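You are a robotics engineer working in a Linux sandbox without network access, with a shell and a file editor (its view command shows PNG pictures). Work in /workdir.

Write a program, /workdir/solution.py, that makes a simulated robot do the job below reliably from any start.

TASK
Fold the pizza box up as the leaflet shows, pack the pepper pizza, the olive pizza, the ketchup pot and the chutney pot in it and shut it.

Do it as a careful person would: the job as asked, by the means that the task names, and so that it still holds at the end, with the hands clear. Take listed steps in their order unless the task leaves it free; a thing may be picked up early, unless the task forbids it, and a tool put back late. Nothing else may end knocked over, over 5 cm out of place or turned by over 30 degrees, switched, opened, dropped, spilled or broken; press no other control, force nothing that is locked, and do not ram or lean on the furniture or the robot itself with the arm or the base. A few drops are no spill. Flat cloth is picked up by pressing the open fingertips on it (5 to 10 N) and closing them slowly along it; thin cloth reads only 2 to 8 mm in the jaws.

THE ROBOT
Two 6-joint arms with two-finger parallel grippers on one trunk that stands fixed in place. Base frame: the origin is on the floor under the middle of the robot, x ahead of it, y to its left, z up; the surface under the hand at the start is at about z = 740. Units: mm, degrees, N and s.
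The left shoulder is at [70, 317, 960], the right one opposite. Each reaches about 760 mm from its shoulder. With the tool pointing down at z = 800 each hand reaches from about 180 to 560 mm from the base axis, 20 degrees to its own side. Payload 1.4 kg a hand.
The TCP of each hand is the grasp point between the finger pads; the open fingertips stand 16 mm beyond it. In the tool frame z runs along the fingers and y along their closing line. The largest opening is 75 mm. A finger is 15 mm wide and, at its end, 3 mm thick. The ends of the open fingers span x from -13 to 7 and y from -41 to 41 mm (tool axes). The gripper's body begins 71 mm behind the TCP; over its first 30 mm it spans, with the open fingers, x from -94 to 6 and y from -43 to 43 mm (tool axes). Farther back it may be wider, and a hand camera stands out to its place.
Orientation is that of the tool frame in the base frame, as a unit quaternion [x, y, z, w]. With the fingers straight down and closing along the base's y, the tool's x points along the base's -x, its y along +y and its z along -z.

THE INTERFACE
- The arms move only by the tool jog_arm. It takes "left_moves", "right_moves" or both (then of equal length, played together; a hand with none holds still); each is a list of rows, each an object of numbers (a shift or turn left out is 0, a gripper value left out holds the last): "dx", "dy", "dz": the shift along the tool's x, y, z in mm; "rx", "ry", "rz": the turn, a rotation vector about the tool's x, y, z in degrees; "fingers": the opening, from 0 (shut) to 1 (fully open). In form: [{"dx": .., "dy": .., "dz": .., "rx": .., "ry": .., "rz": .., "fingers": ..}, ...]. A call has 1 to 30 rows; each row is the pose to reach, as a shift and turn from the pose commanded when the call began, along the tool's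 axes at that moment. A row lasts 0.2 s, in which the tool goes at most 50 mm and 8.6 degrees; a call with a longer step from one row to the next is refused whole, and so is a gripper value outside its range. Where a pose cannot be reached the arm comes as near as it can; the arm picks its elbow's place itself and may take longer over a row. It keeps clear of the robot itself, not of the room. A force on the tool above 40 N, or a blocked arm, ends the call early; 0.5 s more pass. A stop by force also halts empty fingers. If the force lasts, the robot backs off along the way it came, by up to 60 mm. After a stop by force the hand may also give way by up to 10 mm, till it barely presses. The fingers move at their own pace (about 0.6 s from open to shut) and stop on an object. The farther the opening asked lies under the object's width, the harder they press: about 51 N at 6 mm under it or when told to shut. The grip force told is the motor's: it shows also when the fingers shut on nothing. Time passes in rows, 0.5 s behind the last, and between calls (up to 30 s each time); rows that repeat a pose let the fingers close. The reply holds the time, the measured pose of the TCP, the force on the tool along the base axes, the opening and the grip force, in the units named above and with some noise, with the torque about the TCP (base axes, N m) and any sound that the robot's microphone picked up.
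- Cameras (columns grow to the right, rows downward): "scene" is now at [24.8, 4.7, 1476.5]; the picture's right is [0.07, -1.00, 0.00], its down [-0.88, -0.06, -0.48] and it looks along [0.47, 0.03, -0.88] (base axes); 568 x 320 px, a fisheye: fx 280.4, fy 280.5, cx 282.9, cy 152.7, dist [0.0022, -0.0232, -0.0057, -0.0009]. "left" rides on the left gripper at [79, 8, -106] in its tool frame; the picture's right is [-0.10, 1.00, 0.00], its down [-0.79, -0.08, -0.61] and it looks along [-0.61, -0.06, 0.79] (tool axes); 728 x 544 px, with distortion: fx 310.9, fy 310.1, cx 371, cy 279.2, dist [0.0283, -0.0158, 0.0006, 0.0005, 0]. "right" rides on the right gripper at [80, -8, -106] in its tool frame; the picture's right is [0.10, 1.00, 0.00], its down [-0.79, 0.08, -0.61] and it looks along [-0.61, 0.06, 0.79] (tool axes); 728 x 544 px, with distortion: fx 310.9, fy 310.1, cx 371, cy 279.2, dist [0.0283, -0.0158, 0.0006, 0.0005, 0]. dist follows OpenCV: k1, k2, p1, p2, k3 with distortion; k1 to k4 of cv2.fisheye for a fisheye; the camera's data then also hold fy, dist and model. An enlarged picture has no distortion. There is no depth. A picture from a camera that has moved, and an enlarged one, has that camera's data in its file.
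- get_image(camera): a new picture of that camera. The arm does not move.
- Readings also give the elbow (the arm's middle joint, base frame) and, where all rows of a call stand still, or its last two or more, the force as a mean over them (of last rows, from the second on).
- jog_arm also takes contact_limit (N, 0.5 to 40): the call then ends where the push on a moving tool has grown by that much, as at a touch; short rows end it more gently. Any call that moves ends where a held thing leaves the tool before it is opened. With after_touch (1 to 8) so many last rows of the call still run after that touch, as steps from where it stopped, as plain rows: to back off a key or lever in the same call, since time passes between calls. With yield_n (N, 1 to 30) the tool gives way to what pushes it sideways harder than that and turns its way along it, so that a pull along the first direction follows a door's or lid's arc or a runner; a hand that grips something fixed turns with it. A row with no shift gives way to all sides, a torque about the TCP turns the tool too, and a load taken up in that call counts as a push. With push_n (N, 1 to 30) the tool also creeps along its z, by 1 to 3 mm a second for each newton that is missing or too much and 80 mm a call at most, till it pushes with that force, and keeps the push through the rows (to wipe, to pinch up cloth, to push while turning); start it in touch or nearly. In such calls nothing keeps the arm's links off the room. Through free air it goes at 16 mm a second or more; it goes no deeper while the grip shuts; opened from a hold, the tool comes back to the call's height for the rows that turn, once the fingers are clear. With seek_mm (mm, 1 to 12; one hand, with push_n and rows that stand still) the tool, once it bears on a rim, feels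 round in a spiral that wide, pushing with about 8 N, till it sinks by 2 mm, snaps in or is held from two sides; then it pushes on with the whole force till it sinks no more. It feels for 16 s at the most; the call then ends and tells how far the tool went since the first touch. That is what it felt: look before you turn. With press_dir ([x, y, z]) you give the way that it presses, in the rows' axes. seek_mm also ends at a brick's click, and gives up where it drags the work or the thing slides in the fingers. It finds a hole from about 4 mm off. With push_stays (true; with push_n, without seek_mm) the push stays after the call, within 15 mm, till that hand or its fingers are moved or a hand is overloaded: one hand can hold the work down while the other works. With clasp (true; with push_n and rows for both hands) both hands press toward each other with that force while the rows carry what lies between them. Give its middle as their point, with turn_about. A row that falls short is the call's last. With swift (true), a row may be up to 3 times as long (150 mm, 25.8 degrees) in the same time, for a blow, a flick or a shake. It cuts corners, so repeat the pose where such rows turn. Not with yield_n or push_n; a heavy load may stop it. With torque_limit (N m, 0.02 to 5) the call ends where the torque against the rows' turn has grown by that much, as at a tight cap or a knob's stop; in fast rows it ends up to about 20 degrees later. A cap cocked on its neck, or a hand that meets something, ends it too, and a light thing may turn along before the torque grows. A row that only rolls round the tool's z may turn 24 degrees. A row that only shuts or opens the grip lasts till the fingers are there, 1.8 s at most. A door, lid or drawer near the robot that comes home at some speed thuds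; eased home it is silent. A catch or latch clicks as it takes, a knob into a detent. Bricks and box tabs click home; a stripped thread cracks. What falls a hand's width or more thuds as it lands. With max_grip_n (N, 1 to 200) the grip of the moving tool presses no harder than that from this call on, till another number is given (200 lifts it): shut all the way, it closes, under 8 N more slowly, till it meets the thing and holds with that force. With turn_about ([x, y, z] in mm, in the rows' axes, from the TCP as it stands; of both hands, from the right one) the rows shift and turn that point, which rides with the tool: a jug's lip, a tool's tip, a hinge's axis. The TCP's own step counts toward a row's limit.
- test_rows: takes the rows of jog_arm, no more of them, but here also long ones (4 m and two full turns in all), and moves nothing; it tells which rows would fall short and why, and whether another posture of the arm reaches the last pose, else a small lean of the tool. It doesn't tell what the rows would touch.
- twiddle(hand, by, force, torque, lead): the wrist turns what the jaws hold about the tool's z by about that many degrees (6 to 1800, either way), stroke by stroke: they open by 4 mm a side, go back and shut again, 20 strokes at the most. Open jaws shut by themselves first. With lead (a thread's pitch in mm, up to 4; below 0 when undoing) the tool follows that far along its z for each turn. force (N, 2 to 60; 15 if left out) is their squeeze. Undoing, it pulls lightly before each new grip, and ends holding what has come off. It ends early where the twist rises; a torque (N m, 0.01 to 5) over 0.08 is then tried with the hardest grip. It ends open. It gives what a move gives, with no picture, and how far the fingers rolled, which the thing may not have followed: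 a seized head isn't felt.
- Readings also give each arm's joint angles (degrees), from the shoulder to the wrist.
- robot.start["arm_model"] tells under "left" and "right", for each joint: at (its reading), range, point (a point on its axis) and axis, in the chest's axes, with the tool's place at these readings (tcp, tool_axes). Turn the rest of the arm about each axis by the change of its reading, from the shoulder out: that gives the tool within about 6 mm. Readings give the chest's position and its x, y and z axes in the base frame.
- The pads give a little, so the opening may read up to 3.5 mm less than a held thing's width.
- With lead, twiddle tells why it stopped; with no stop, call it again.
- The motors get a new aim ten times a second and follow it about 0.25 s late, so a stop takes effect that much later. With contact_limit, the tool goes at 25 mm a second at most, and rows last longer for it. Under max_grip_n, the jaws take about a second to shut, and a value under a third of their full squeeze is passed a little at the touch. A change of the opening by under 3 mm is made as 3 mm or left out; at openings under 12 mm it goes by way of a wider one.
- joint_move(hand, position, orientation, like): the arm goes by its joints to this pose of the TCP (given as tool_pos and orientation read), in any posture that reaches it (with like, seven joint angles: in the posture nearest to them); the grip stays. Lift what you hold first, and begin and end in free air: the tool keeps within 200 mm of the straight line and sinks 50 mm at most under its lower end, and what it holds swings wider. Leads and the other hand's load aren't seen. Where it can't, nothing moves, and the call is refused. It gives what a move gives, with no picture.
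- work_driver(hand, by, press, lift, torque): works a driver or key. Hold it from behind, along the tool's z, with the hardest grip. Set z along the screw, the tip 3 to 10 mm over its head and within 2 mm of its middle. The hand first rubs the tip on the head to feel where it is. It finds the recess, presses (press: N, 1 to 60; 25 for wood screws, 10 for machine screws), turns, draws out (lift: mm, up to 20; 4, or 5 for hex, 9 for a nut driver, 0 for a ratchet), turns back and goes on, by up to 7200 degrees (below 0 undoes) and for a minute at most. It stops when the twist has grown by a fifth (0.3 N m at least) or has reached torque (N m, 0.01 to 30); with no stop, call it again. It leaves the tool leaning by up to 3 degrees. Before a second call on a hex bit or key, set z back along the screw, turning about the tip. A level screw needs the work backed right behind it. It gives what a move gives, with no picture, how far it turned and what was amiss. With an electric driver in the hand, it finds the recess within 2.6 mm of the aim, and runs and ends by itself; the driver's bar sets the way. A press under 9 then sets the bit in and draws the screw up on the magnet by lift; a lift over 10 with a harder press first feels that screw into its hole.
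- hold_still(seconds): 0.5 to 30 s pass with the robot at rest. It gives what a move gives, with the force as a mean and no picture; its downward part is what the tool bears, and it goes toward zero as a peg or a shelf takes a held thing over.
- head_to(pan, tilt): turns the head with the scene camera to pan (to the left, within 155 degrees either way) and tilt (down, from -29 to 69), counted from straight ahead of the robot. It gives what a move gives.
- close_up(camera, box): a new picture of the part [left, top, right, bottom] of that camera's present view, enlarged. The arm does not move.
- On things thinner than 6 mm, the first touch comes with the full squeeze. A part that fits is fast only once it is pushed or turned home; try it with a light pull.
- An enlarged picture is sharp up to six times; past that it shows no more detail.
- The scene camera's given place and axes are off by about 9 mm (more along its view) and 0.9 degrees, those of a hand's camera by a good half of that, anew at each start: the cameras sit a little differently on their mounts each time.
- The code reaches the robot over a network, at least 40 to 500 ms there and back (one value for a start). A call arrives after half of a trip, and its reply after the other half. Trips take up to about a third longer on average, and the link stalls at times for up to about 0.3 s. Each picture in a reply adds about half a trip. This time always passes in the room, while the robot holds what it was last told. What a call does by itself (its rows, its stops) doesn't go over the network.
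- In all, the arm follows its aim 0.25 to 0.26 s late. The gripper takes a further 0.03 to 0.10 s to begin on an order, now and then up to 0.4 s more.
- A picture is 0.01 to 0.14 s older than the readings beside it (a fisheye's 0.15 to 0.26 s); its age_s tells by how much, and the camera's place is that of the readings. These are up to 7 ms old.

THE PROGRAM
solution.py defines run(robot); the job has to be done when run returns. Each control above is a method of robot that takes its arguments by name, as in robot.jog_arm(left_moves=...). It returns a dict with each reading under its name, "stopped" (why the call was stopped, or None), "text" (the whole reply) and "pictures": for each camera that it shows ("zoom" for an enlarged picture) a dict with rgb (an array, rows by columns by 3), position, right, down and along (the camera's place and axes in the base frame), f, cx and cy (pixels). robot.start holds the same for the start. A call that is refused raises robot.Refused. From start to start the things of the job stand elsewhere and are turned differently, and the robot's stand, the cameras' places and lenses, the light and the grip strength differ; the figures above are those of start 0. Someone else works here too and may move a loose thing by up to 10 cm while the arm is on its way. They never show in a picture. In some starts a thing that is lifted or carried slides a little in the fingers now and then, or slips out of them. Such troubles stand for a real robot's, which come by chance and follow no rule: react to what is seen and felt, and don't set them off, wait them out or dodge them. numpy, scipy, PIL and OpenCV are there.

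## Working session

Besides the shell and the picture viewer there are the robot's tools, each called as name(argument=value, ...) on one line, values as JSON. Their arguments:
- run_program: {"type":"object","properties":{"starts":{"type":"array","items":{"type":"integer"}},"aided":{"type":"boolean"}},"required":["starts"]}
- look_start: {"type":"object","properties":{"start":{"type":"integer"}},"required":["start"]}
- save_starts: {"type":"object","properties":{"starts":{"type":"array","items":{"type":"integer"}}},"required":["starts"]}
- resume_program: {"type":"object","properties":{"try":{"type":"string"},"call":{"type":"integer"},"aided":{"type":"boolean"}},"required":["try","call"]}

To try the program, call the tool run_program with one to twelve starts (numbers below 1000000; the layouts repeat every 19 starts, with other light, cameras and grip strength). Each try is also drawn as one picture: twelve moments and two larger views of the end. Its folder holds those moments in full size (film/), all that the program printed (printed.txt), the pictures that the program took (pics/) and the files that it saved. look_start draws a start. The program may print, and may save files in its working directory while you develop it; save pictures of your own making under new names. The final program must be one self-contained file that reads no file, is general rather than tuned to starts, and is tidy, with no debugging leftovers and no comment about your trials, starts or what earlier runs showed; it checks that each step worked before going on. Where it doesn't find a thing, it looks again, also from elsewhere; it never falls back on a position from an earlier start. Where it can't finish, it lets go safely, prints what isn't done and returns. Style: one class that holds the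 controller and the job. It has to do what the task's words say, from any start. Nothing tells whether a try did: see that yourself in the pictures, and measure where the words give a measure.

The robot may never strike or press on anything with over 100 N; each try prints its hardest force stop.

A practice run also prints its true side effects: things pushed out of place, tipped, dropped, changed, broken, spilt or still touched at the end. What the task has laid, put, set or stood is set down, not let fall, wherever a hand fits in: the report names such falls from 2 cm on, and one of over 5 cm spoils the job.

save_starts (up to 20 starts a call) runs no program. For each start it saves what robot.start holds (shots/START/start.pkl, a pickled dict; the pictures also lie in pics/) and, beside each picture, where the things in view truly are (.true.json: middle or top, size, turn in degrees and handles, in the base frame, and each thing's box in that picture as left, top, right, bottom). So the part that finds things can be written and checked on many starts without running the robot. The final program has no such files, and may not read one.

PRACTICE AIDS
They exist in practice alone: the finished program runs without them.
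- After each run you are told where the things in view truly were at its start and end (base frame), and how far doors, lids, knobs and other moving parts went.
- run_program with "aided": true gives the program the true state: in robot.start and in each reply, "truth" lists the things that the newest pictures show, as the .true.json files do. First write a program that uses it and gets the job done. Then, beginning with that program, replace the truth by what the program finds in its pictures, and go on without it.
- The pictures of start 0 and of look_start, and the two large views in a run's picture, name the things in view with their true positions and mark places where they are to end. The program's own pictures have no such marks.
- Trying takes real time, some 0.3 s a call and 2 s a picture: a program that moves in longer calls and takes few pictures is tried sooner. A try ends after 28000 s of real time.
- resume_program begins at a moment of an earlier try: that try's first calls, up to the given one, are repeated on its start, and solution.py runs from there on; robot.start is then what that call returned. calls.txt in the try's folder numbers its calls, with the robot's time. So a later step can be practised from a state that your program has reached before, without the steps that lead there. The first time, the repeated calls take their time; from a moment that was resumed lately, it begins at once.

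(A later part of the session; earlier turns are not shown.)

```bash
cd /workdir && cat src/a_head.py src/b_arm.py
```

```text
"""Folds a pizza box from its flat blank, packs two pizzas and two pots into it and shuts it.

Lengths are mm and angles degrees. The box frame has its origin on the table under the middle of the
base, x toward the box's right side, y toward its lid and z up.
"""
import itertools

import cv2
import numpy as np
from scipy.ndimage import map_coordinates
from scipy.optimize import least_squares
from scipy.spatial.transform import Rotation

HANDS = ('left', 'right')
OTHER = {'left': 'right', 'right': 'left'}
TABLE = 740.0
X, Y, Z = np.eye(3)

# The arms: six joints each, the left one mirrored.
MIRROR = {'left': -1, 'right': 1}
JOINT_MIN = np.array([-148.0, -88, 24, -88, 2, -118])
JOINT_MAX = np.array([173.0, 118, 175, 88, 178, 118])
STIFFNESS = np.array([300.0, 380, 300, 13, 14, 11])  # N m / rad
UPPER_ARM, FOREARM, WRIST, ELBOW_BEND = 264.0, 252.3, 73.8, 13.77
WRIST_TO_TCP = np.array([44.0, 0, 166.5])
OPEN, TIP = 75.0, 16.0
PARKED = np.array([-75.0, 0, 95, 85, 90, 0])
PLATFORM = np.array([[-120.0, -395, 850], [162, 395, 897]])
# Balls that fill a finger (x, y beyond its pad, z, radius) and the rest of the hand (x, y, z, radius).
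FINGER_BALLS = np.array([[0, 3, 0, 4], [-18, 3, 0, 4], [-2, 7, -19, 8], [-36, 7, -19, 8], [-8, 14, -44, 14],
                         [-40, 14, -44, 14], [-72, 14, -44, 14], [-15, 16, -66, 20], [-72, 16, -66, 20.0]])
HAND_BALLS = np.array([[-44, 0, -88, 45], [-44, 0, -125, 38], [-44, 0, -166, 42], [82, 0, -115, 26],
                       [42, 0, -125, 16], [5, 0, -130, 16.0]])
LINK_RADII = np.array([40.0, 42, 40, 40, 42, 55, 45, 45])


def mirrored(outline):
    return [(-x, y) for x, y in outline[::-1]]


def symmetric(half):
    return half + mirrored(half)


# The blank. Each panel: its parent, a point on its crease, the axis it folds about, its outline.
PANELS = {
    'base': (None, None, None, symmetric([(101.6, -96.6), (101.6, 96.6)])),
    'front wall': ('base', (0, -96.6), -X, symmetric([(102.4, -146.6), (102.4, -96.6)])),
    'wall top': ('front wall', (0, -146.6), -X, symmetric([(98, -153.3), (98, -146.6)])),
    'inner wall': ('wall top', (0, -153.3), -X, symmetric(
        [(37.6, -199.3), (40.7, -202.6), (71.2, -202.6), (73.7, -199.3), (94.9, -199.3), (97.7, -153.3)])),
    'back wall': ('base', (0, 96.6), X, symmetric([(101.5, 96.6), (101.5, 146.7)])),
    'lid': ('back wall', (0, 146.7), X, symmetric([(97.1, 146.7), (97.1, 329.5)])),
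    'flap': ('lid', (0, 329.5), X, symmetric([(92, 329.5), (80.3, 371.4)])),
}
SIDES = {'right': 1, 'left': -1}
for _side, _sign in SIDES.items():
    _flip = list if _sign > 0 else mirrored
    PANELS.update({
        f'{_side} side': ('base', (_sign * 101.6, 0), -_sign * Y, _flip(
            [(101.6, -93.1), (151.5, -93.1), (151.5, 93.1), (101.6, 93.1)])),
        f'{_side} front ear': (f'{_side} side', (0, -93.1), -X, _flip(
            [(104.8, -93.1), (104.8, -151.8), (138.3, -151.8), (148.8, -133), (148.8, -93.1)])),
        f'{_side} back ear': (f'{_side} side', (0, 93.1), X, _flip(
            [(105, 93.1), (149.2, 93.1), (149.2, 130), (139.3, 149.5), (105, 149.5)])),
        f'{_side} wing': ('lid', (_sign * 97.1, 0), -_sign * Y, _flip(
            [(97.1, 153), (104.8, 154.2), (112.9, 159.3), (122, 168.8), (131.2, 182), (139.3, 198.3),
             (139.3, 306), (97.1, 322.8)])),
    })
SLOT = [(37.2, -92), (74.5, -92), (74.5, -87), (37.2, -87)]
CARD = 3.0
# What has to lie on the table.
BORNE = np.array([[-85, -96, 0], [85, -96, 0], [-85, 150, 0], [85, 150, 0], [-30, 330, 0], [30, 330, 0.0]])


def vec(*values):
    return np.array(values, float)


def unit(v):
    return v / np.linalg.norm(v, axis=-1, keepdims=True)


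def turn(vector):
    """Rotation matrices of rotation vectors in degrees."""
    v = np.radians(np.asarray(vector, float))
    return Rotation.from_rotvec(v.reshape(-1, 3)).as_matrix().reshape(v.shape + (3,))


def turn_vector(matrix):
    return np.degrees(Rotation.from_matrix(matrix.reshape(-1, 3, 3)).as_rotvec()).reshape(matrix.shape[:-1])


def about(axis, angle):
    """Rotation matrices about the axis number 0, 1 or 2."""
    a = np.radians(angle)
    m = np.zeros(np.shape(a) + (3, 3))
    i, j = (axis + 1) % 3, (axis + 2) % 3
    m[..., axis, axis] = 1
    m[..., i, i] = m[..., j, j] = np.cos(a)
    m[..., j, i] = np.sin(a)
    m[..., i, j] = -m[..., j, i]
    return m


def apply(matrix, v):
    return (matrix @ np.asarray(v, float)[..., None])[..., 0]


def cos_sin(angle):
    return np.cos(np.radians(angle)), np.sin(np.radians(angle))


def inside(outline, points):
    a = np.asarray(outline, float)
    b = np.roll(a, -1, 0)
    x, y = points[..., :1], points[..., 1:2]
    crossing = a[:, 0] + (y - a[:, 1]) * (b[:, 0] - a[:, 0]) / (b[:, 1] - a[:, 1] + 1e-12)
    return (((a[:, 1] > y) != (b[:, 1] > y)) & (x < crossing)).sum(-1) % 2 == 1


def box_distance(points, low, high):
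    """Signed distance from an upright box."""
    d = np.maximum(low - points, points - high)
    return np.linalg.norm(np.maximum(d, 0), axis=-1) + np.minimum(d.max(-1), 0)


class Trouble(Exception):
    """A step did not work out."""


class PizzaBoxJob:
    """The controller of both arms and the job."""

    def __init__(self, robot):
        self.robot = robot
        self.reading = robot.start
        self.aim = {hand: self.read_pose(hand) for hand in HANDS}
        self.opening = {hand: OPEN for hand in HANDS}
        self.offsets = {hand: np.zeros(6) for hand in HANDS}
        self.trim = {hand: np.zeros(6) for hand in HANDS}
        self.mounts = {camera: np.zeros(6) for camera in HANDS + ('scene',)}
        self.random = np.random.default_rng(0)
        self.box = None
        self.angles = {name: 0.0 for name in PANELS if name != 'base'}
        self.obstacles = {}
        self.rim = self.rim_points()

    # ---------------------------------------------------------------- kinematics

    @staticmethod
    def chain(hand, q):
        """The TCP, the tool's axes, and the shoulder, elbow, wrist and roll joints at the joint angles q."""
        s = MIRROR[hand]
        frame = about(2, s * q[..., 0])
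        joints = [vec(60, -300 * s, 960) + 20 * frame[..., 0]]
        pitches = np.cumsum(q[..., 1:4], -1) - [0, ELBOW_BEND, 0]
        for i, length in enumerate((UPPER_ARM, FOREARM, WRIST)):
            link = frame @ about(1, pitches[..., i])
            joints.append(joints[-1] + length * link[..., 2])
        axes = link @ about(0, s * (q[..., 4] - 90)) @ about(2, s * q[..., 5])
        return joints[-1] + axes @ WRIST_TO_TCP, axes, joints

    @staticmethod
    def solve(hand, position, axes):
        """The joint angles for a pose of the TCP; out of reach, the arm is stretched toward it."""
        s = MIRROR[hand]
        w = position - axes @ WRIST_TO_TCP - vec(60, -300 * s, 960)
        swing = np.degrees(np.arctan2(w[..., 1], w[..., 0]))
        m = about(2, -swing) @ axes
        pitch = np.degrees(np.arctan2(m[..., 0, 2], m[..., 2, 2])) % 360
        yaw = np.degrees(np.arcsin(np.clip(-m[..., 1, 2], -1, 1)))
        n = about(0, -yaw) @ about(1, -pitch) @ m
        roll = np.degrees(np.arctan2(n[..., 1, 0], n[..., 0, 0]))
        c, sn = cos_sin(pitch)
        r, z = np.hypot(w[..., 0], w[..., 1]) - 20 - WRIST * sn, w[..., 2] - WRIST * c
        bend = np.arccos(np.clip((r * r + z * z - UPPER_ARM ** 2 - FOREARM ** 2) / (2 * UPPER_ARM * FOREARM), -1, 1))
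        shoulder = np.degrees(np.arctan2(r, z) - np.arctan2(FOREARM * np.sin(bend), UPPER_ARM + FOREARM * np.cos(bend)))
        elbow = np.degrees(bend) + ELBOW_BEND
        return np.stack([s * swing, shoulder, elbow, pitch - shoulder - elbow, 90 + s * yaw, s * roll], -1)

    def joint_margin(self, hand, q):
        q = q - self.offsets[hand]
        return np.minimum(q - JOINT_MIN, JOINT_MAX - q).min(-1)

    def read_pose(self, hand):
        return vec(*self.reading[hand + '_tool_pos']), Rotation.from_quat(self.reading[hand + '_orientation']).as_matrix()

    def joints(self, hand):
        """The true joint angles, by the readings and the calibration."""
        return self.solve(hand, *self.read_pose(hand)) + self.offsets[hand]

    def aimed_joints(self, hand):
        return self.solve(hand, *self.aim[hand]) + self.offsets[hand] - self.trim[hand]

    def pose(self, hand):
        return self.chain(hand, self.joints(hand))[:2]

    def force(self, hand):
        return vec(*self.reading[hand + '_contact_force'])

    def spring(self, hand, q, point, force):
        """How far the soft joints must be aimed past q for a point of the tool to push with this force."""
        position, axes, _ = self.chain(hand, q + np.vstack([np.zeros(6), 0.01 * np.eye(6)]))
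        moved = position + axes @ point
        torque = (moved[1:] - moved[0]) @ force / np.radians(0.01) / 1000
        return np.clip(np.degrees(torque / STIFFNESS), -9.5, 9.5)

    # ---------------------------------------------------------------- motion

    def call(self, control, **arguments):
        reply = getattr(self.robot, control)(**arguments)
        if 'left_tool_pos' in reply:
            self.reading = reply
        return reply

    def play(self, paths, **options):
        """Plays rows of true joint angles and opening (7 numbers each), for one hand or for both together."""
        count = max(len(path) for path in paths.values())
        for first in range(0, count, 30):
            moves, ends = {}, {}
            for hand, path in paths.items():
                rows = np.asarray(path)[np.minimum(np.arange(first, min(first + 30, count)), len(path) - 1)]
                position, axes, _ = self.chain(hand, rows[:, :6] - self.offsets[hand] + self.trim[hand])
                origin, frame = self.aim[hand]
                values = np.c_[(position - origin) @ frame, turn_vector(frame.T @ axes), np.clip(rows[:, 6] / OPEN, 0, 1)]
                moves[hand + '_moves'] = [dict(zip(('dx', 'dy', 'dz', 'rx', 'ry', 'rz', 'fingers'), row))
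                                          for row in values.tolist()]
                ends[hand] = (position[-1], axes[-1]), rows[-1, 6]
            stopped = self.call('jog_arm', **moves, **options)['stopped']
            for hand, (aim, opening) in ends.items():
                self.aim[hand] = self.read_pose(hand) if stopped else aim
                self.opening[hand] = opening
            if stopped:
                return stopped
        return None

    def rows_through(self, hand, waypoints, step=45.0, spin=8.0):
        """Rows from the present aim through the waypoints, straight in the joints between them."""
        rows = [np.r_[self.aimed_joints(hand), self.opening[hand]]]
        for waypoint in waypoints:
            for count in itertools.count(1):
                part = np.linspace(rows[-1], waypoint, count + 1)
                position, axes, _ = self.chain(hand, part[:, :6])
                turns = np.linalg.norm(turn_vector(axes[:-1].transpose(0, 2, 1) @ axes[1:]), axis=1)
                if np.linalg.norm(np.diff(position, axis=0), axis=1).max() <= step and turns.max() <= spin:
                    break
            rows += list(part[1:])
        return rows[1:]

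    def waypoint(self, hand, place, axes, opening=None, finger=0, force=(0, 0, 0)):
        """Joint angles and opening that put a fingertip (-1, 1, or 0 for between them) at a place, pushing."""
        opening = self.opening[hand] if opening is None else opening
        point = vec(0, finger * opening / 2, TIP)
        q = self.solve(hand, place - axes @ point, axes)
        return np.r_[q + self.spring(hand, q, point, vec(*force)), opening]

    def fingertip(self, hand, finger=0):
        position, axes = self.pose(hand)
        return position + axes @ vec(0, finger * self.reading[hand + '_grip_width'] / 2, TIP)

    def move(self, waypoints, step=12.0, rest=0, **options):
        """Moves each hand through its waypoints; a stop by force is trouble."""
        paths = {hand: self.rows_through(hand, points, step) for hand, points in waypoints.items()}
        stopped = self.play({hand: path + path[-1:] * rest for hand, path in paths.items()}, **options)
        if stopped and 'left the tool' not in stopped:
            raise Trouble(f'the arm was stopped: {stopped}')
        return not stopped

    def settle(self, hand, goal, step=20.0):
        """Goes to a waypoint in free air and trims the aim till the joints have got there."""
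        self.move({hand: [goal]}, step)
        for _ in range(3):
            lacking = goal[:6] - self.joints(hand)
            tips = [self.chain(hand, q) for q in (goal[:6], goal[:6] - lacking)]
            if np.linalg.norm(tips[0][0] - tips[1][0]) < 1.3 and abs(lacking).max() < 1:
                break
            self.trim[hand] = np.clip(self.trim[hand] + lacking, -3, 3)
            self.play({hand: [goal]})

    # ---------------------------------------------------------------- keeping clear

    @staticmethod
    def hand_balls(opening):
        fingers = FINGER_BALLS + [0, opening / 2, 0, 0]
        return np.vstack([fingers, fingers * [1, -1, 1, 1], HAND_BALLS])

    def arm_balls(self, hand, q, opening):
        """Middles and radii of balls that fill the hand and the arm."""
        position, axes, (shoulder, elbow, wrist, roll) = self.chain(hand, q)
        balls = self.hand_balls(opening)
        links = [(wrist + roll) / 2, wrist, 0.75 * wrist + 0.25 * elbow, (wrist + elbow) / 2,
                 0.25 * wrist + 0.75 * elbow, elbow, (2 * elbow + shoulder) / 3, (elbow + 2 * shoulder) / 3]
        middles = position[..., None, :] + balls[:, :3] @ np.swapaxes(axes, -1, -2)
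        return np.concatenate([middles, np.stack(links, -2)], -2), np.r_[balls[:, 3], LINK_RADII]

    def room_distance(self, points):
        """Distance from the platform, the leaflet and whatever else stands on the table."""
        distance = box_distance(points, *PLATFORM)
        for origin, yaw, low, high, lean in self.obstacles.values():
            local = (points - origin) @ about(2, yaw)
            d = box_distance(local, low, high)
            if lean:
                c, s = cos_sin(lean)
                d = np.maximum(d, local[..., 2] * s - (local[..., 1] - low[1]) * c)
            distance = np.minimum(distance, d)
        return distance

    def card_distance(self, points, angles, skip=()):
        """Distance of points in the box frame from the box's panels."""
        distance = np.full(points.shape[:-1], 1e3)
        for name, (axes, shift) in self.panel_frames(angles).items():
            if name not in skip:
                outline = np.array(PANELS[name][3])
                low, high = np.r_[outline.min(0), 0], np.r_[outline.max(0), CARD]
                distance = np.minimum(distance, box_distance((points - shift) @ axes, low, high))
        return distance

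    @staticmethod
    def gap(first, second):
        """The least distance between two sets of balls."""
        (a, ra), (b, rb) = first, second
        squares = (a * a).sum(-1)[..., :, None] + (b * b).sum(-1)[..., None, :] - 2 * a @ np.swapaxes(b, -1, -2)
        return (np.sqrt(np.maximum(squares, 0)) - ra[:, None] - rb).min((-1, -2))

    def clearance(self, hand, q, opening):
        """How far the arm stays from everything at these joint angles, beyond what the other arm needs."""
        middles, radii = self.arm_balls(hand, q, opening)
        other = self.arm_balls(OTHER[hand], self.joints(OTHER[hand]), self.opening[OTHER[hand]])
        distance = np.minimum(self.room_distance(middles), middles[..., 2] - TABLE - 12)
        if self.box is None:
            distance = np.minimum(distance, middles[..., 2] - TABLE - 100)
        else:
            distance = np.minimum(distance, self.card_distance(self.in_box(middles), self.angles) - 12)
        return np.minimum((distance - radii).min(-1), self.gap((middles, radii), other) - 25)

    def route(self, hand, goal, opening):
        """Waypoints through free air to the goal's joint angles."""
        ends = np.array([self.aimed_joints(hand), goal])
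        width = max(opening, self.opening[hand])
        at_ends = self.clearance(hand, ends, width)
        places = self.chain(hand, ends)[0]
        shares = np.linspace(0, 1, 9)[1:, None]

        def shortfalls(vias):
            corners = np.concatenate([np.tile(ends[0], (len(vias), 1, 1)), vias, np.tile(goal, (len(vias), 1, 1))], 1)
            steps = np.diff(corners, axis=1)
            q = corners[:, :-1, None] + steps[:, :, None] * shares
            away = np.linalg.norm(self.chain(hand, q)[0][..., None, :] - places, axis=-1)
            wanted = np.minimum((at_ends - 3 + 0.2 * away).min(-1), 30)
            return np.maximum(wanted - self.clearance(hand, q, width), 0), np.linalg.norm(steps, axis=-1)

        best = ends[0] + (goal - ends[0]) * vec(0.2, 0.5, 0.8)[:, None]
        if shortfalls(best[None])[0].max() == 0:
            return [goal]
        for number in range(24):
            noise = self.random.normal(size=(30, 3, 6)) + self.random.normal(size=(30, 1, 6))
            vias = best + noise * [8, 10, 12, 14, 10, 10] * self.random.uniform(0.1, 1.3, (30, 1, 1))
            vias[0], vias[1:8, :, 1] = best, vias[1:8, :, 1] - (15 if number == 0 else 0)
            vias = np.clip(vias, JOINT_MIN + self.offsets[hand] + 4, JOINT_MAX + self.offsets[hand] - 4)
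            lacking, lengths = shortfalls(vias)
            worst = lacking.max((1, 2))
            chosen = np.argmin(30 * worst + (lacking.mean(2) * lengths).sum(1) + lengths.sum(1))
            best = vias[chosen]
            if worst[chosen] < number / 4:
                break
        if worst[chosen] > 20:
            raise Trouble(f'no free way for the {hand} arm')
        return list(best) + [goal]

    def travel(self, hand, goal, rest=0):
        """Goes through free air to a waypoint."""
        self.trim[hand] = np.zeros(6)
        self.move({hand: [np.r_[q, goal[6]] for q in self.route(hand, goal[:6], goal[6])]}, 45, rest)

    def park(self, *hands):
        for hand in hands:
            if abs(self.aimed_joints(hand) - PARKED).max() > 8:
                self.travel(hand, np.r_[PARKED, OPEN])

    # ---------------------------------------------------------------- the box's shape

    def box_frame(self, box=None):
        box = self.box if box is None else box
        return np.concatenate([box[..., :2], np.full(box.shape[:-1] + (1,), TABLE)], -1), about(2, box[..., 2])

    def in_box(self, points):
        origin, axes = self.box_frame()
        return (points - origin) @ axes

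    def in_room(self, points):
        origin, axes = self.box_frame()
        return origin + np.asarray(points, float) @ axes.T

    @staticmethod
    def panel_frames(angles):
        """For each panel, the turn and shift that take it from the flat blank to its folded place."""
        frames = {'base': (np.eye(3), np.zeros(3))}
        for name, (parent, crease, axis, _) in PANELS.items():
            if parent:
                axes, shift = frames[parent]
                pivot, fold = vec(*crease, CARD / 2), turn(axis * angles[name])
                frames[name] = axes @ fold, shift + axes @ (pivot - fold @ pivot)
        return frames

    @staticmethod
    def rim_points(spacing=5.0):
        """Points along the cut edges of the flat blank: their panels, places and outward directions."""
        names, places, outward = [], [], []
        loops = [(name, panel[3], 1) for name, panel in PANELS.items()] + [('base', SLOT, -1), ('base', mirrored(SLOT), -1)]
        for name, outline, sign in loops:
            for a, b in zip(np.array(outline), np.roll(outline, -1, 0)):
                count = max(1, int(np.linalg.norm(b - a) / spacing))
                points = a + (b - a) * (np.arange(count)[:, None] + 0.5) / count
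                normal = sign * unit(b - a)[::-1] * [1, -1]
                joined = np.any([inside(panel[3], points + 0.7 * normal) for other, panel in PANELS.items() if other != name], 0)
                for point in points[~joined]:
                    names.append(name)
                    places.append(np.r_[point, CARD / 2])
                    outward.append(np.r_[normal, 0])
        return np.array(names), np.array(places), np.array(outward)
```

```bash
cd /workdir && cat src/c_see.py src/d_plan.py src/e_fold.py
```

```text
    # ---------------------------------------------------------------- pictures

    def picture(self, camera):
        """A hand camera's picture without distortion, and with the camera's calibrated place."""
        raw = self.call('get_image', camera=camera)['pictures'][camera]
        lens = vec([raw['f'], 0, raw['cx']], [0, raw['fy'], raw['cy']], [0, 0, 1])
        position, axes = self.read_pose(camera)
        view = {'rgb': cv2.undistort(raw['rgb'], lens, np.array(raw['dist'])), 'camera': camera,
                'f': vec(raw['f'], raw['fy']), 'c': vec(raw['cx'], raw['cy']),
                'q': self.solve(camera, position, axes), 'opening': self.reading[camera + '_grip_width'],
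                'given': ((raw['position'] - position) @ axes, axes.T @ vec(raw['right'], raw['down'], raw['along']).T)}
        view['position'], view['axes'] = self.camera_pose(view, self.offsets[camera], self.mounts[camera])
        return view

    def camera_pose(self, view, offsets, mount):
        position, axes = view['given'][0] + mount[:3], turn(mount[3:]) @ view['given'][1]
        if view['camera'] == 'scene':
            return position, axes
        tcp, tool, _ = self.chain(view['camera'], view['q'] + offsets)
        return tcp + tool @ position, tool @ axes

    @staticmethod
    def project(view, points, slack=None):
        """Pixels and depths of points; the slack shifts and turns the camera."""
        position, axes = view['position'], view['axes']
        if slack is not None:
            position, axes = position + slack[..., None, :3], turn(slack[..., 3:]) @ axes
        local = (points - position) @ axes
        depth = np.maximum(local[..., 2], 1e-3)
        if 'fisheye' not in view:
            return local[..., :2] / depth[..., None] * view['f'] + view['c'], depth
        aside = np.hypot(local[..., 0], local[..., 1]) + 1e-9
        angle = np.arctan2(aside, local[..., 2])
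        radius = angle * np.polyval(np.r_[view['fisheye'][::-1], 1], angle ** 2)
        return local[..., :2] * (radius / aside)[..., None] * view['f'] + view['c'], depth

    @staticmethod
    def sample(image, pixels, order=1, outside=0.0):
        return map_coordinates(image, [pixels[..., 1], pixels[..., 0]], order=order, cval=outside)

    def fit_flat(self, view, spread):
        """Fits a camera's shift and turn to the outline of the flat blank. Gives them, their weights and the
        number of outline points that agree."""
        _, places, outward = self.rim
        origin, frame = self.box_frame()
        points, normals = origin + (places + CARD / 2 * Z) @ frame.T, outward @ frame.T
        rgb = view['rgb'].astype(np.float32)
        blue = cv2.GaussianBlur(rgb[..., 2], (0, 0), 0.7)
        dark = cv2.morphologyEx((rgb.max(2) < 0.45 * np.percentile(blue, 85)).astype(np.uint8), cv2.MORPH_OPEN, np.ones((9, 9)))
        hidden = cv2.dilate(dark, np.ones((9, 9)))
        size = vec(*blue.shape[::-1])

        def outline(slack, every=1):
            pixels, depth = self.project(view, points[::every], slack)
            along = unit(self.project(view, points[::every] + np.cross(Z, normals[::every]), slack)[0] - pixels + 1e-9)
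            across = np.stack([-along[..., 1], along[..., 0]], -1)
            return pixels, along, across, (depth > 30) & ((pixels > 5) & (pixels < size - 5)).all(-1)

        def refine(slack):
            for reach in (20, 14, 9, 6, 4, 3):
                pixels, along, across, seen = outline(slack)
                steps = np.arange(-reach - 1, reach + 1.1, 0.5)
                line = pixels[:, None] + across[:, None] * steps[:, None]
                profile = np.mean([self.sample(blue, line + shift * along[:, None]) for shift in (-2, 0, 2)], 0)
                drop = (profile[:, :-4] - profile[:, 4:]) * (self.sample(hidden, line[:, 2:-2], 0, 1) == 0)
                steps = steps[2:-2]
                best = np.argmax(np.minimum(drop, 60) * np.exp(-(steps / reach) ** 2 / 2) + 0.05 * drop, 1)
                peak = drop[np.arange(len(best)), best]
                seen &= peak > 15
                weight = np.maximum(drop - peak[:, None] / 2, 0) * (abs(steps - steps[best][:, None]) < 2.1)
                target = (pixels * across).sum(1) + weight @ steps / (weight.sum(1) + 1e-9)
                for _ in range(5):
                    trials = slack + np.vstack([np.zeros(6), 0.01 * np.eye(6)])
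                    errors = (self.project(view, points[seen], trials)[0] * across[seen]).sum(-1) - target[seen]
                    slopes = (errors[1:] - errors[0]) / 0.01
                    trust = 1 / (1 + (errors[0] / max(reach / 5, 0.7)) ** 2) ** 2
                    prior = np.diag(1.5 * reach / spread ** 2)
                    weights = slopes * trust @ slopes.T
                    slack = slack - np.linalg.solve(weights + prior, slopes * trust @ errors[0] + prior @ slack)
            return slack, weights, int((abs(errors[0]) < 1).sum())

        guesses = self.random.normal(size=(2500, 6)) * spread * self.random.uniform(0.3, 1.2, (2500, 1))
        pixels, _, across, seen = outline(guesses, 4)
        soft = cv2.GaussianBlur(blue, (0, 0), 4)
        drop = self.sample(soft, pixels - 7 * across) - self.sample(soft, pixels + 7 * across)
        score = (np.clip(drop, -15, 45) * seen * (self.sample(hidden, pixels, 0, 1) == 0)).sum(1)
        return max((refine(guess) for guess in guesses[np.argsort(-score)[:4]]), key=lambda fit: fit[2])

    def fingertip_pixels(self, views):
        """Where the tips of the open fingers show: they stay dark in all pictures of that hand."""
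        grey = np.max([view['rgb'].mean(2) for view in views], 0).astype(np.float32)
        tcp, tool, _ = self.chain(views[-1]['camera'], views[-1]['q'] + self.offsets[views[-1]['camera']])
        found = []
        for pixel in self.project(views[-1], tcp + vec([7, -39, TIP], [7, 39, TIP]) @ tool.T)[0]:
            left, top = pixel.astype(int) - 36
            window = cv2.resize(grey[top:top + 86, left:left + 72], None, fx=4, fy=4, interpolation=cv2.INTER_CUBIC)
            dark = window < (np.percentile(window[-60:], 15) + np.percentile(window, 70)) / 2
            labels = cv2.connectedComponents(cv2.morphologyEx(dark.astype(np.uint8), cv2.MORPH_OPEN, np.ones((9, 9))))[1]
            rows, columns = np.nonzero(labels == 1 + np.bincount(labels[-8:].ravel(), minlength=2)[1:].argmax())
            if len(rows) == 0 or rows.min() == 0:
                return None
            found.append([left + (columns[rows < rows.min() + 10].mean() + 0.5) / 4 - 0.5, top + rows.min() / 4 - 0.5])
        return np.array(found)

    def hand_errors(self, fits, tips, offsets, mount, box):
        """Weighted misfits of a hand's calibration with its pictures of the blank."""
        errors = [offsets / [1.5, 1.5, 2, 3, 3, 3], mount / [5, 5, 6, 0.5, 0.5, 0.5]]
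        origin, frame = self.box_frame(box)
        for view, position, axes, whiten in fits:
            p, r = self.camera_pose(view, offsets, mount)
            errors.append(whiten @ np.r_[p - origin - frame @ position, turn_vector(r @ (frame @ axes).T)])
        if tips is not None:
            camera = dict(view, position=view['given'][0] + mount[:3], axes=turn(mount[3:]) @ view['given'][1])
            errors.append((self.project(camera, vec([7, -39, TIP], [7, 39, TIP]))[0] - tips).ravel() / 0.7)
        return np.concatenate(errors)

    def measure_camera(self, view, spread):
        """A camera's pose in the box frame, by the flat blank, or None."""
        slack, weights, agreeing = self.fit_flat(view, spread)
        if agreeing < 90:
            return None
        scatter = 4 * np.linalg.inv(weights + 1e-4 * np.eye(6)) + np.diag(vec(1.2, 1.2, 1.2, 0.25, 0.25, 0.25) ** 2)
        axes = self.box_frame()[1].T @ turn(slack[3:]) @ view['axes']
        return view, self.in_box(view['position'] + slack[:3]), axes, np.linalg.inv(np.linalg.cholesky(scatter))

    def lookouts(self, hand, count):
        """Unlike postures from which the hand's camera sees much of the blank."""
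        n = 1500
        places = self.in_room(self.random.uniform([-170, -260, 90], [170, 200, 150], (n, 3)))
        tilts = self.random.uniform(-38, 38, (n, 3)) * [1, 1, 0]
        axes = turn(tilts) @ about(2, self.random.uniform(-180, 180, n)) @ np.diag([-1.0, 1, -1])
        q = self.solve(hand, places, axes)
        keep = (self.joint_margin(hand, q) > 10) & (self.clearance(hand, q, OPEN) > 45)
        q, places, axes = q[keep], places[keep], axes[keep]
        outline = self.in_room(self.rim[1][::6])
        outline = outline[outline[:, 0] > PLATFORM[1, 0]]
        local = ((outline - places[:, None]) @ axes - [80, 0, -106]) @ about(1, -37.7)
        seen = ((abs(local[..., 1]) < 1.1 * local[..., 2]) & (local[..., 0] < 0.85 * local[..., 2])
                & (local[..., 0] > -0.15 * local[..., 2]) & (local[..., 2] < 420)).sum(1)
        q = q[np.argsort(-seen)[:max(len(q) // 3, count)]]
        chosen = [q[0]]
        while len(chosen) < min(count, len(q)):
            distances = np.linalg.norm((q[:, None] - np.array(chosen)) * [1.5, 1.5, 1.5, 1, 1, 0.6], axis=-1)
            chosen.append(q[distances.min(1).argmax()])
        return sorted(chosen, key=lambda posture: posture[5])

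    def calibrate_hand(self, hand):
        """Finds the hand's joint offsets and its camera's mount from pictures of the flat blank."""
        views, fits, tips = [], [], None
        for q in self.lookouts(hand, 6):
            self.travel(hand, np.r_[q, OPEN], rest=2)
            views.append(self.picture(hand))
            fit = self.measure_camera(views[-1], vec(14, 14, 12, 2.6, 2.6, 2.6) * (1, 0.7, 0.5)[min(len(fits), 2)])
            if fit:
                fits.append(fit)
                tips = self.fingertip_pixels(views) if len(views) > 2 else None
                values = least_squares(lambda v: self.hand_errors(fits, tips, v[:6], v[6:], self.box), np.zeros(12),
                                       loss='soft_l1', f_scale=2).x
                self.offsets[hand], self.mounts[hand] = values[:6], values[6:]
        if len(fits) < 3:
            raise Trouble(f'the {hand} camera does not make out the blank')
        return fits, tips

    # ---------------------------------------------------------------- choosing hands and postures

    @staticmethod
    def tool_axes(push, back=0.0, lean=0.0, flip=1):
        """Fingers down and closing along the way of the push; leaning back from that way, and sideways."""
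        upright = np.stack([np.cross(flip * push, -Z), flip * push, -Z], 1)
        return turn(back * np.cross(push, Z)) @ upright @ about(1, lean)

    @staticmethod
    def option(axes, places, opening, finger=0, cost=0.0, **more):
        """One way to do a step: the places that a fingertip passes in the box frame, with the tool's axes."""
        places = np.array(places, float)
        axes = np.broadcast_to(axes, (len(places), 3, 3))
        return dict(axes=axes, tcp=places - axes @ vec(0, finger * opening / 2, TIP), opening=opening,
                    finger=finger, cost=cost, **more)

    def clear_of_card(self, options, angles, skip, wanted=8.0):
        """The options in which the hand keeps off the panels that it isn't meant to touch."""
        balls = self.hand_balls(options[0]['opening'])
        middles = np.array([o['tcp'][:, None] + balls[:, :3] @ o['axes'].transpose(0, 2, 1) for o in options])
        distance = (self.card_distance(middles, angles, skip) - balls[:, 3]).min((1, 2))
        return [dict(o, cost=o['cost'] + max(wanted - d, 0) / wanted) for o, d in zip(options, distance) if d > 0]

    @staticmethod
    def tightness(room, least, ample):
        """The cost of having little room."""
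        return np.where(room > least, 5 * np.maximum((ample - room) / (ample - least), 0) ** 3, np.inf)

    def rate(self, hand, options, boxes):
        """The cost of each option for a hand, with the box at each of these places; and the joint angles."""
        origin, frame = self.box_frame(boxes)
        frame = frame[:, None, None]
        tcp = origin[:, None, None] + apply(frame, [o['tcp'] for o in options])
        q = self.solve(hand, tcp, frame @ np.array([o['axes'] for o in options]))
        margin = self.joint_margin(hand, q).min(-1)
        usable = (margin > 1) & (abs(np.diff(q[..., 5])).max(-1, initial=0) < 150)
        middles, radii = self.arm_balls(hand, q[usable], options[0]['opening'])
        room = np.full(margin.shape, -1.0)
        room[usable] = (self.room_distance(middles) - radii).min((-1, -2))
        cost = [o['cost'] for o in options] + self.tightness(margin, 1, 15) + self.tightness(room, 4, 26)
        return cost, q

    def choose(self, works, holds, boxes, fares):
        """The cheapest place for the box, with an option for the working hand and one for the other."""
        best = (np.inf,)
        for hand in HANDS:
            work_cost, work_q = self.rate(hand, works, boxes)
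            order = np.argsort(work_cost.min(1) + fares)[:60]
            order = order[np.isfinite(work_cost[order].min(1))]
            if len(order) == 0:
                continue
            hold_cost, hold_q = self.rate(OTHER[hand], holds, boxes[order])
            bound = work_cost[order].min(1) + hold_cost.min(1) + fares[order]
            for m in np.argsort(bound)[:16]:
                if bound[m] >= best[0]:
                    break
                n = order[m]
                i, j = (np.argsort(cost)[:min(50, np.isfinite(cost).sum())] for cost in (work_cost[n], hold_cost[m]))
                gap = self.gap(self.arm_balls(hand, work_q[n, i][:, None], works[0]['opening']),
                               self.arm_balls(OTHER[hand], hold_q[m, j][None, :, -1:], holds[0]['opening'])).min(-1)
                total = fares[n] + work_cost[n, i][:, None] + hold_cost[m, j] + self.tightness(gap, 18, 60)
                a, b = np.unravel_index(total.argmin(), total.shape)
                if total[a, b] < best[0]:
                    best = (total[a, b], boxes[n], dict(works[i[a]], hand=hand), dict(holds[j[b]], hand=OTHER[hand]))
        return best

    def hold_options(self, spots, angles):
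        """Ways to press the base on the table with the shut fingers."""
        options = []
        tilts = [(0, 0)] + list(itertools.product((20, 36), range(0, 360, 45)))
        for spot, (tilt, toward), roll in itertools.product(spots, tilts, range(0, 360, 60)):
            axes = turn(tilt * vec(*cos_sin(toward), 0)) @ about(2, roll) @ np.diag([-1.0, 1, -1])
            options.append(self.option(axes, [vec(*spot[:2], CARD + 60), vec(*spot[:2], CARD)], 0, cost=spot[2] + (tilt / 50) ** 2, spot=vec(*spot[:2], CARD)))
        return self.clear_of_card(options, angles, ['base'] + [name for name in angles if self.lies_flat(name, angles)])

    def lies_flat(self, name, angles):
        return name == 'base' or (abs(angles[name]) < 8 and self.lies_flat(PANELS[name][0], angles))

    # ---------------------------------------------------------------- strokes

    def on_panel(self, name, point, **changes):
        """Where a point of the flat blank lies in the box frame, with some creases at other angles."""
        angles = dict(self.angles, **{key.replace('_', ' '): value for key, value in changes.items()})
        axes, shift = self.panel_frames(angles)[name]
        return shift + axes @ vec(*point)

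    def stroke(self, way, place, force=(0, 0, 0), opening=None, axes=None):
        """The waypoint for the working fingertip of an option at a place in the box frame."""
        frame = self.box_frame()[1]
        return self.waypoint(way['hand'], self.in_room(place), frame @ (way['axes'][0] if axes is None else axes),
                             way['opening'] if opening is None else opening, way['finger'], frame @ vec(*force))

    def felt(self, way):
        """Where the working fingertip is, in the box frame."""
        return self.in_box(self.fingertip(way['hand'], way['finger']))

    def press(self, hold):
        """Presses the base on the table."""
        hand, spot = hold['hand'], hold['spot']
        self.settle(hand, self.stroke(hold, spot + 10 * Z))
        self.move({hand: [self.stroke(hold, spot - 3 * Z)]}, 5)
        spot = self.felt(hold)
        self.move({hand: [self.stroke(hold, spot, -force * Z) for force in (8, 16, 24)]}, 8)
        self.st('hold', hand)

    def let_up(self, hold):
        spot = self.felt(hold)
        self.move({hold['hand']: [self.stroke(hold, spot, -6 * Z), self.stroke(hold, spot + 5 * Z), self.stroke(hold, spot + 60 * Z)]}, 20)

    def ear_pose(self, ear, flip, lean, angle, side):
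        """The place between the fingertips and the tool's axes that hold an ear at these angles of its own and of its side."""
        sign, end = SIDES[ear.split()[0]], 1 if 'back' in ear else -1
        axes, shift = self.panel_frames({**self.angles, ear: angle, PANELS[ear][0]: side})[ear]
        grasp = np.stack([flip * end * Y, np.cross(-sign * X, flip * end * Y), -sign * X], 1) @ about(1, -flip * lean)
        return shift + axes @ vec(sign * 131, end * (93.1 + 40 - lean / 8), CARD / 2), axes @ grasp

    def ear_options(self, ear):
        """Ways to take an ear from above and turn it in, all the way or a part of it."""
        options, start = [], self.angles[ear]
        grasps = [(1, 0), (1, 14), (1, 28), (-1, -24), (-1, -12), (-1, 0), (-1, 12), (-1, 24)]
        for (flip, lean), askew, (most, cost) in itertools.product(grasps, (0, 24), ((145, 0), (132, 0.6), (100, 1.4), (80, 1.8))):
            if most > 100 or start < 30:
                above = self.ear_pose(ear, flip, lean, start, 86)[0] + 50 * Z
                places, axes = zip(*[self.ear_pose(ear, flip, lean, angle, 86) for angle in np.linspace(start + askew, most, 5)])
                options.append(self.option(np.array([axes[0], *axes]), [above, *places], 44, cost=cost + (lean / 40) ** 2 + askew / 80,
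                                           flip=flip, lean=lean, most=most, askew=askew))
        return options

    def fold_ear(self, way, ear):
        hand, side, most = way['hand'], self.angles[PANELS[ear][0]], way['most']

        def hold(angle, side, opening, height=0.0, askew=0.0):
            place = self.ear_pose(ear, way['flip'], way['lean'], angle, side)[0]
            axes = self.ear_pose(ear, way['flip'], way['lean'], angle + askew, side)[1]
            return self.stroke(way, place + height * Z, opening=opening, axes=axes)

        start, upright = self.angles[ear], max(side, 84)
        self.settle(hand, hold(start, side, 44, 30, way['askew']))
        self.move({hand: [hold(start, side, 44, 0, way['askew']), hold(start, side, 16, 0, way['askew']),
                          hold(start + way['askew'], upright, 0)]}, 10, rest=4, max_grip_n=25)
        self.st('grip', hand)
        start += way['askew']
        for part in np.array_split(np.linspace(start, most, 24), 3):
            self.move({hand: [hold(angle, upright, 0) for angle in part]}, 12)
            self.st(f'ear {part[-1]:.0f}', hand)
        self.snap()
        self.call('hold_still', seconds=20 if most == 132 else 8)
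        rest = 0.62 * most
        self.move({hand: [hold(angle, upright, 0) for angle in np.linspace(most, rest, 10)] + [hold(rest, upright, 30)] * 3 + [hold(rest, upright, 30, 55)]}, 15)
        self.st('rest', hand)

    def front_options(self):
        """Ways to push the front wall upright with one finger and to fold its inner wall down with the other."""
        path = [(-152, 75, 14), (-152, 2, 14), (-98, 45, 14), (-98, 22, 0), (-98, 75, 0)]
        return [self.option([self.tool_axes(Y, back, lean, flip) for _, _, back in path], [(x, y, z) for y, z, _ in path], OPEN, -flip,
                            (lean / 45) ** 2 + abs(x) / 100, x=x, lean=lean, flip=flip)
                for x, lean, flip in itertools.product((-20, 0, 20), (-30, -15, 0, 15, 30), (1, -1))]

    def lock_front(self, way):
        hand, x = way['hand'], way['x']

        def spot(y, z, back, opening=OPEN, push=0.0, asked=None):
            axes = self.tool_axes(Y, back, way['lean'], way['flip'])
            row = self.stroke(way, vec(x, y, z), push * Y, opening, axes)
            return np.r_[row[:6], opening if asked is None else asked]

        def behind(angle, push):
            _, y, z = self.on_panel('front wall', (0, -152, -1), front_wall=angle)
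            height = min(z - 4, 16)
            return spot(y + height * 0.25, min(z - height + max(angle - 70, 0) / 2, 45), 14, push=push)

        wall = self.angles['front wall']
        _, y, z = self.on_panel('front wall', (0, -152, -1))
        self.settle(hand, spot(y - 12, z + 15, 14))
        self.move({hand: [spot(y - 12, max(z - 16, 1), 14)]}, 10)
        for part in np.array_split(np.linspace(wall, 90, 12), 3):
            self.move({hand: [behind(angle, 3) for angle in part]}, 8)
            self.st(f'wall {part[-1]:.0f}', hand, way['finger'])
        self.snap()
        for angle, back in ((5, 14), (20, 13), (35, 11), (50, 8), (65, 4), (78, 0), (86, -3)):
            c, s = cos_sin(angle)
            ahead, z = 8.2 + 31 * c + 1.5 * s, 52 - 31 * s + 1.5 * c
            tilt = cos_sin(back)
            self.move({hand: [spot(-98.1, z - ahead * tilt[1] / tilt[0], back, ahead / tilt[0], 4)]}, 6, rest=1, max_grip_n=25)
            self.st(f'down {angle}', hand, way['finger'])
        self.move({hand: [spot(-98.1, 18, -3, 10, 2, 2)]}, 6, rest=4)
        self.st('pinch', hand, way['finger'])
        self.snap()
        self.move({hand: [spot(-98.1 - gap, 18, 0, 10 + 2 * gap) for gap in (5, 10, 15)] + [spot(-113, 80, 0, 40)]}, 15, max_grip_n=200)
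        self.st('rest', hand, way['finger'])
```

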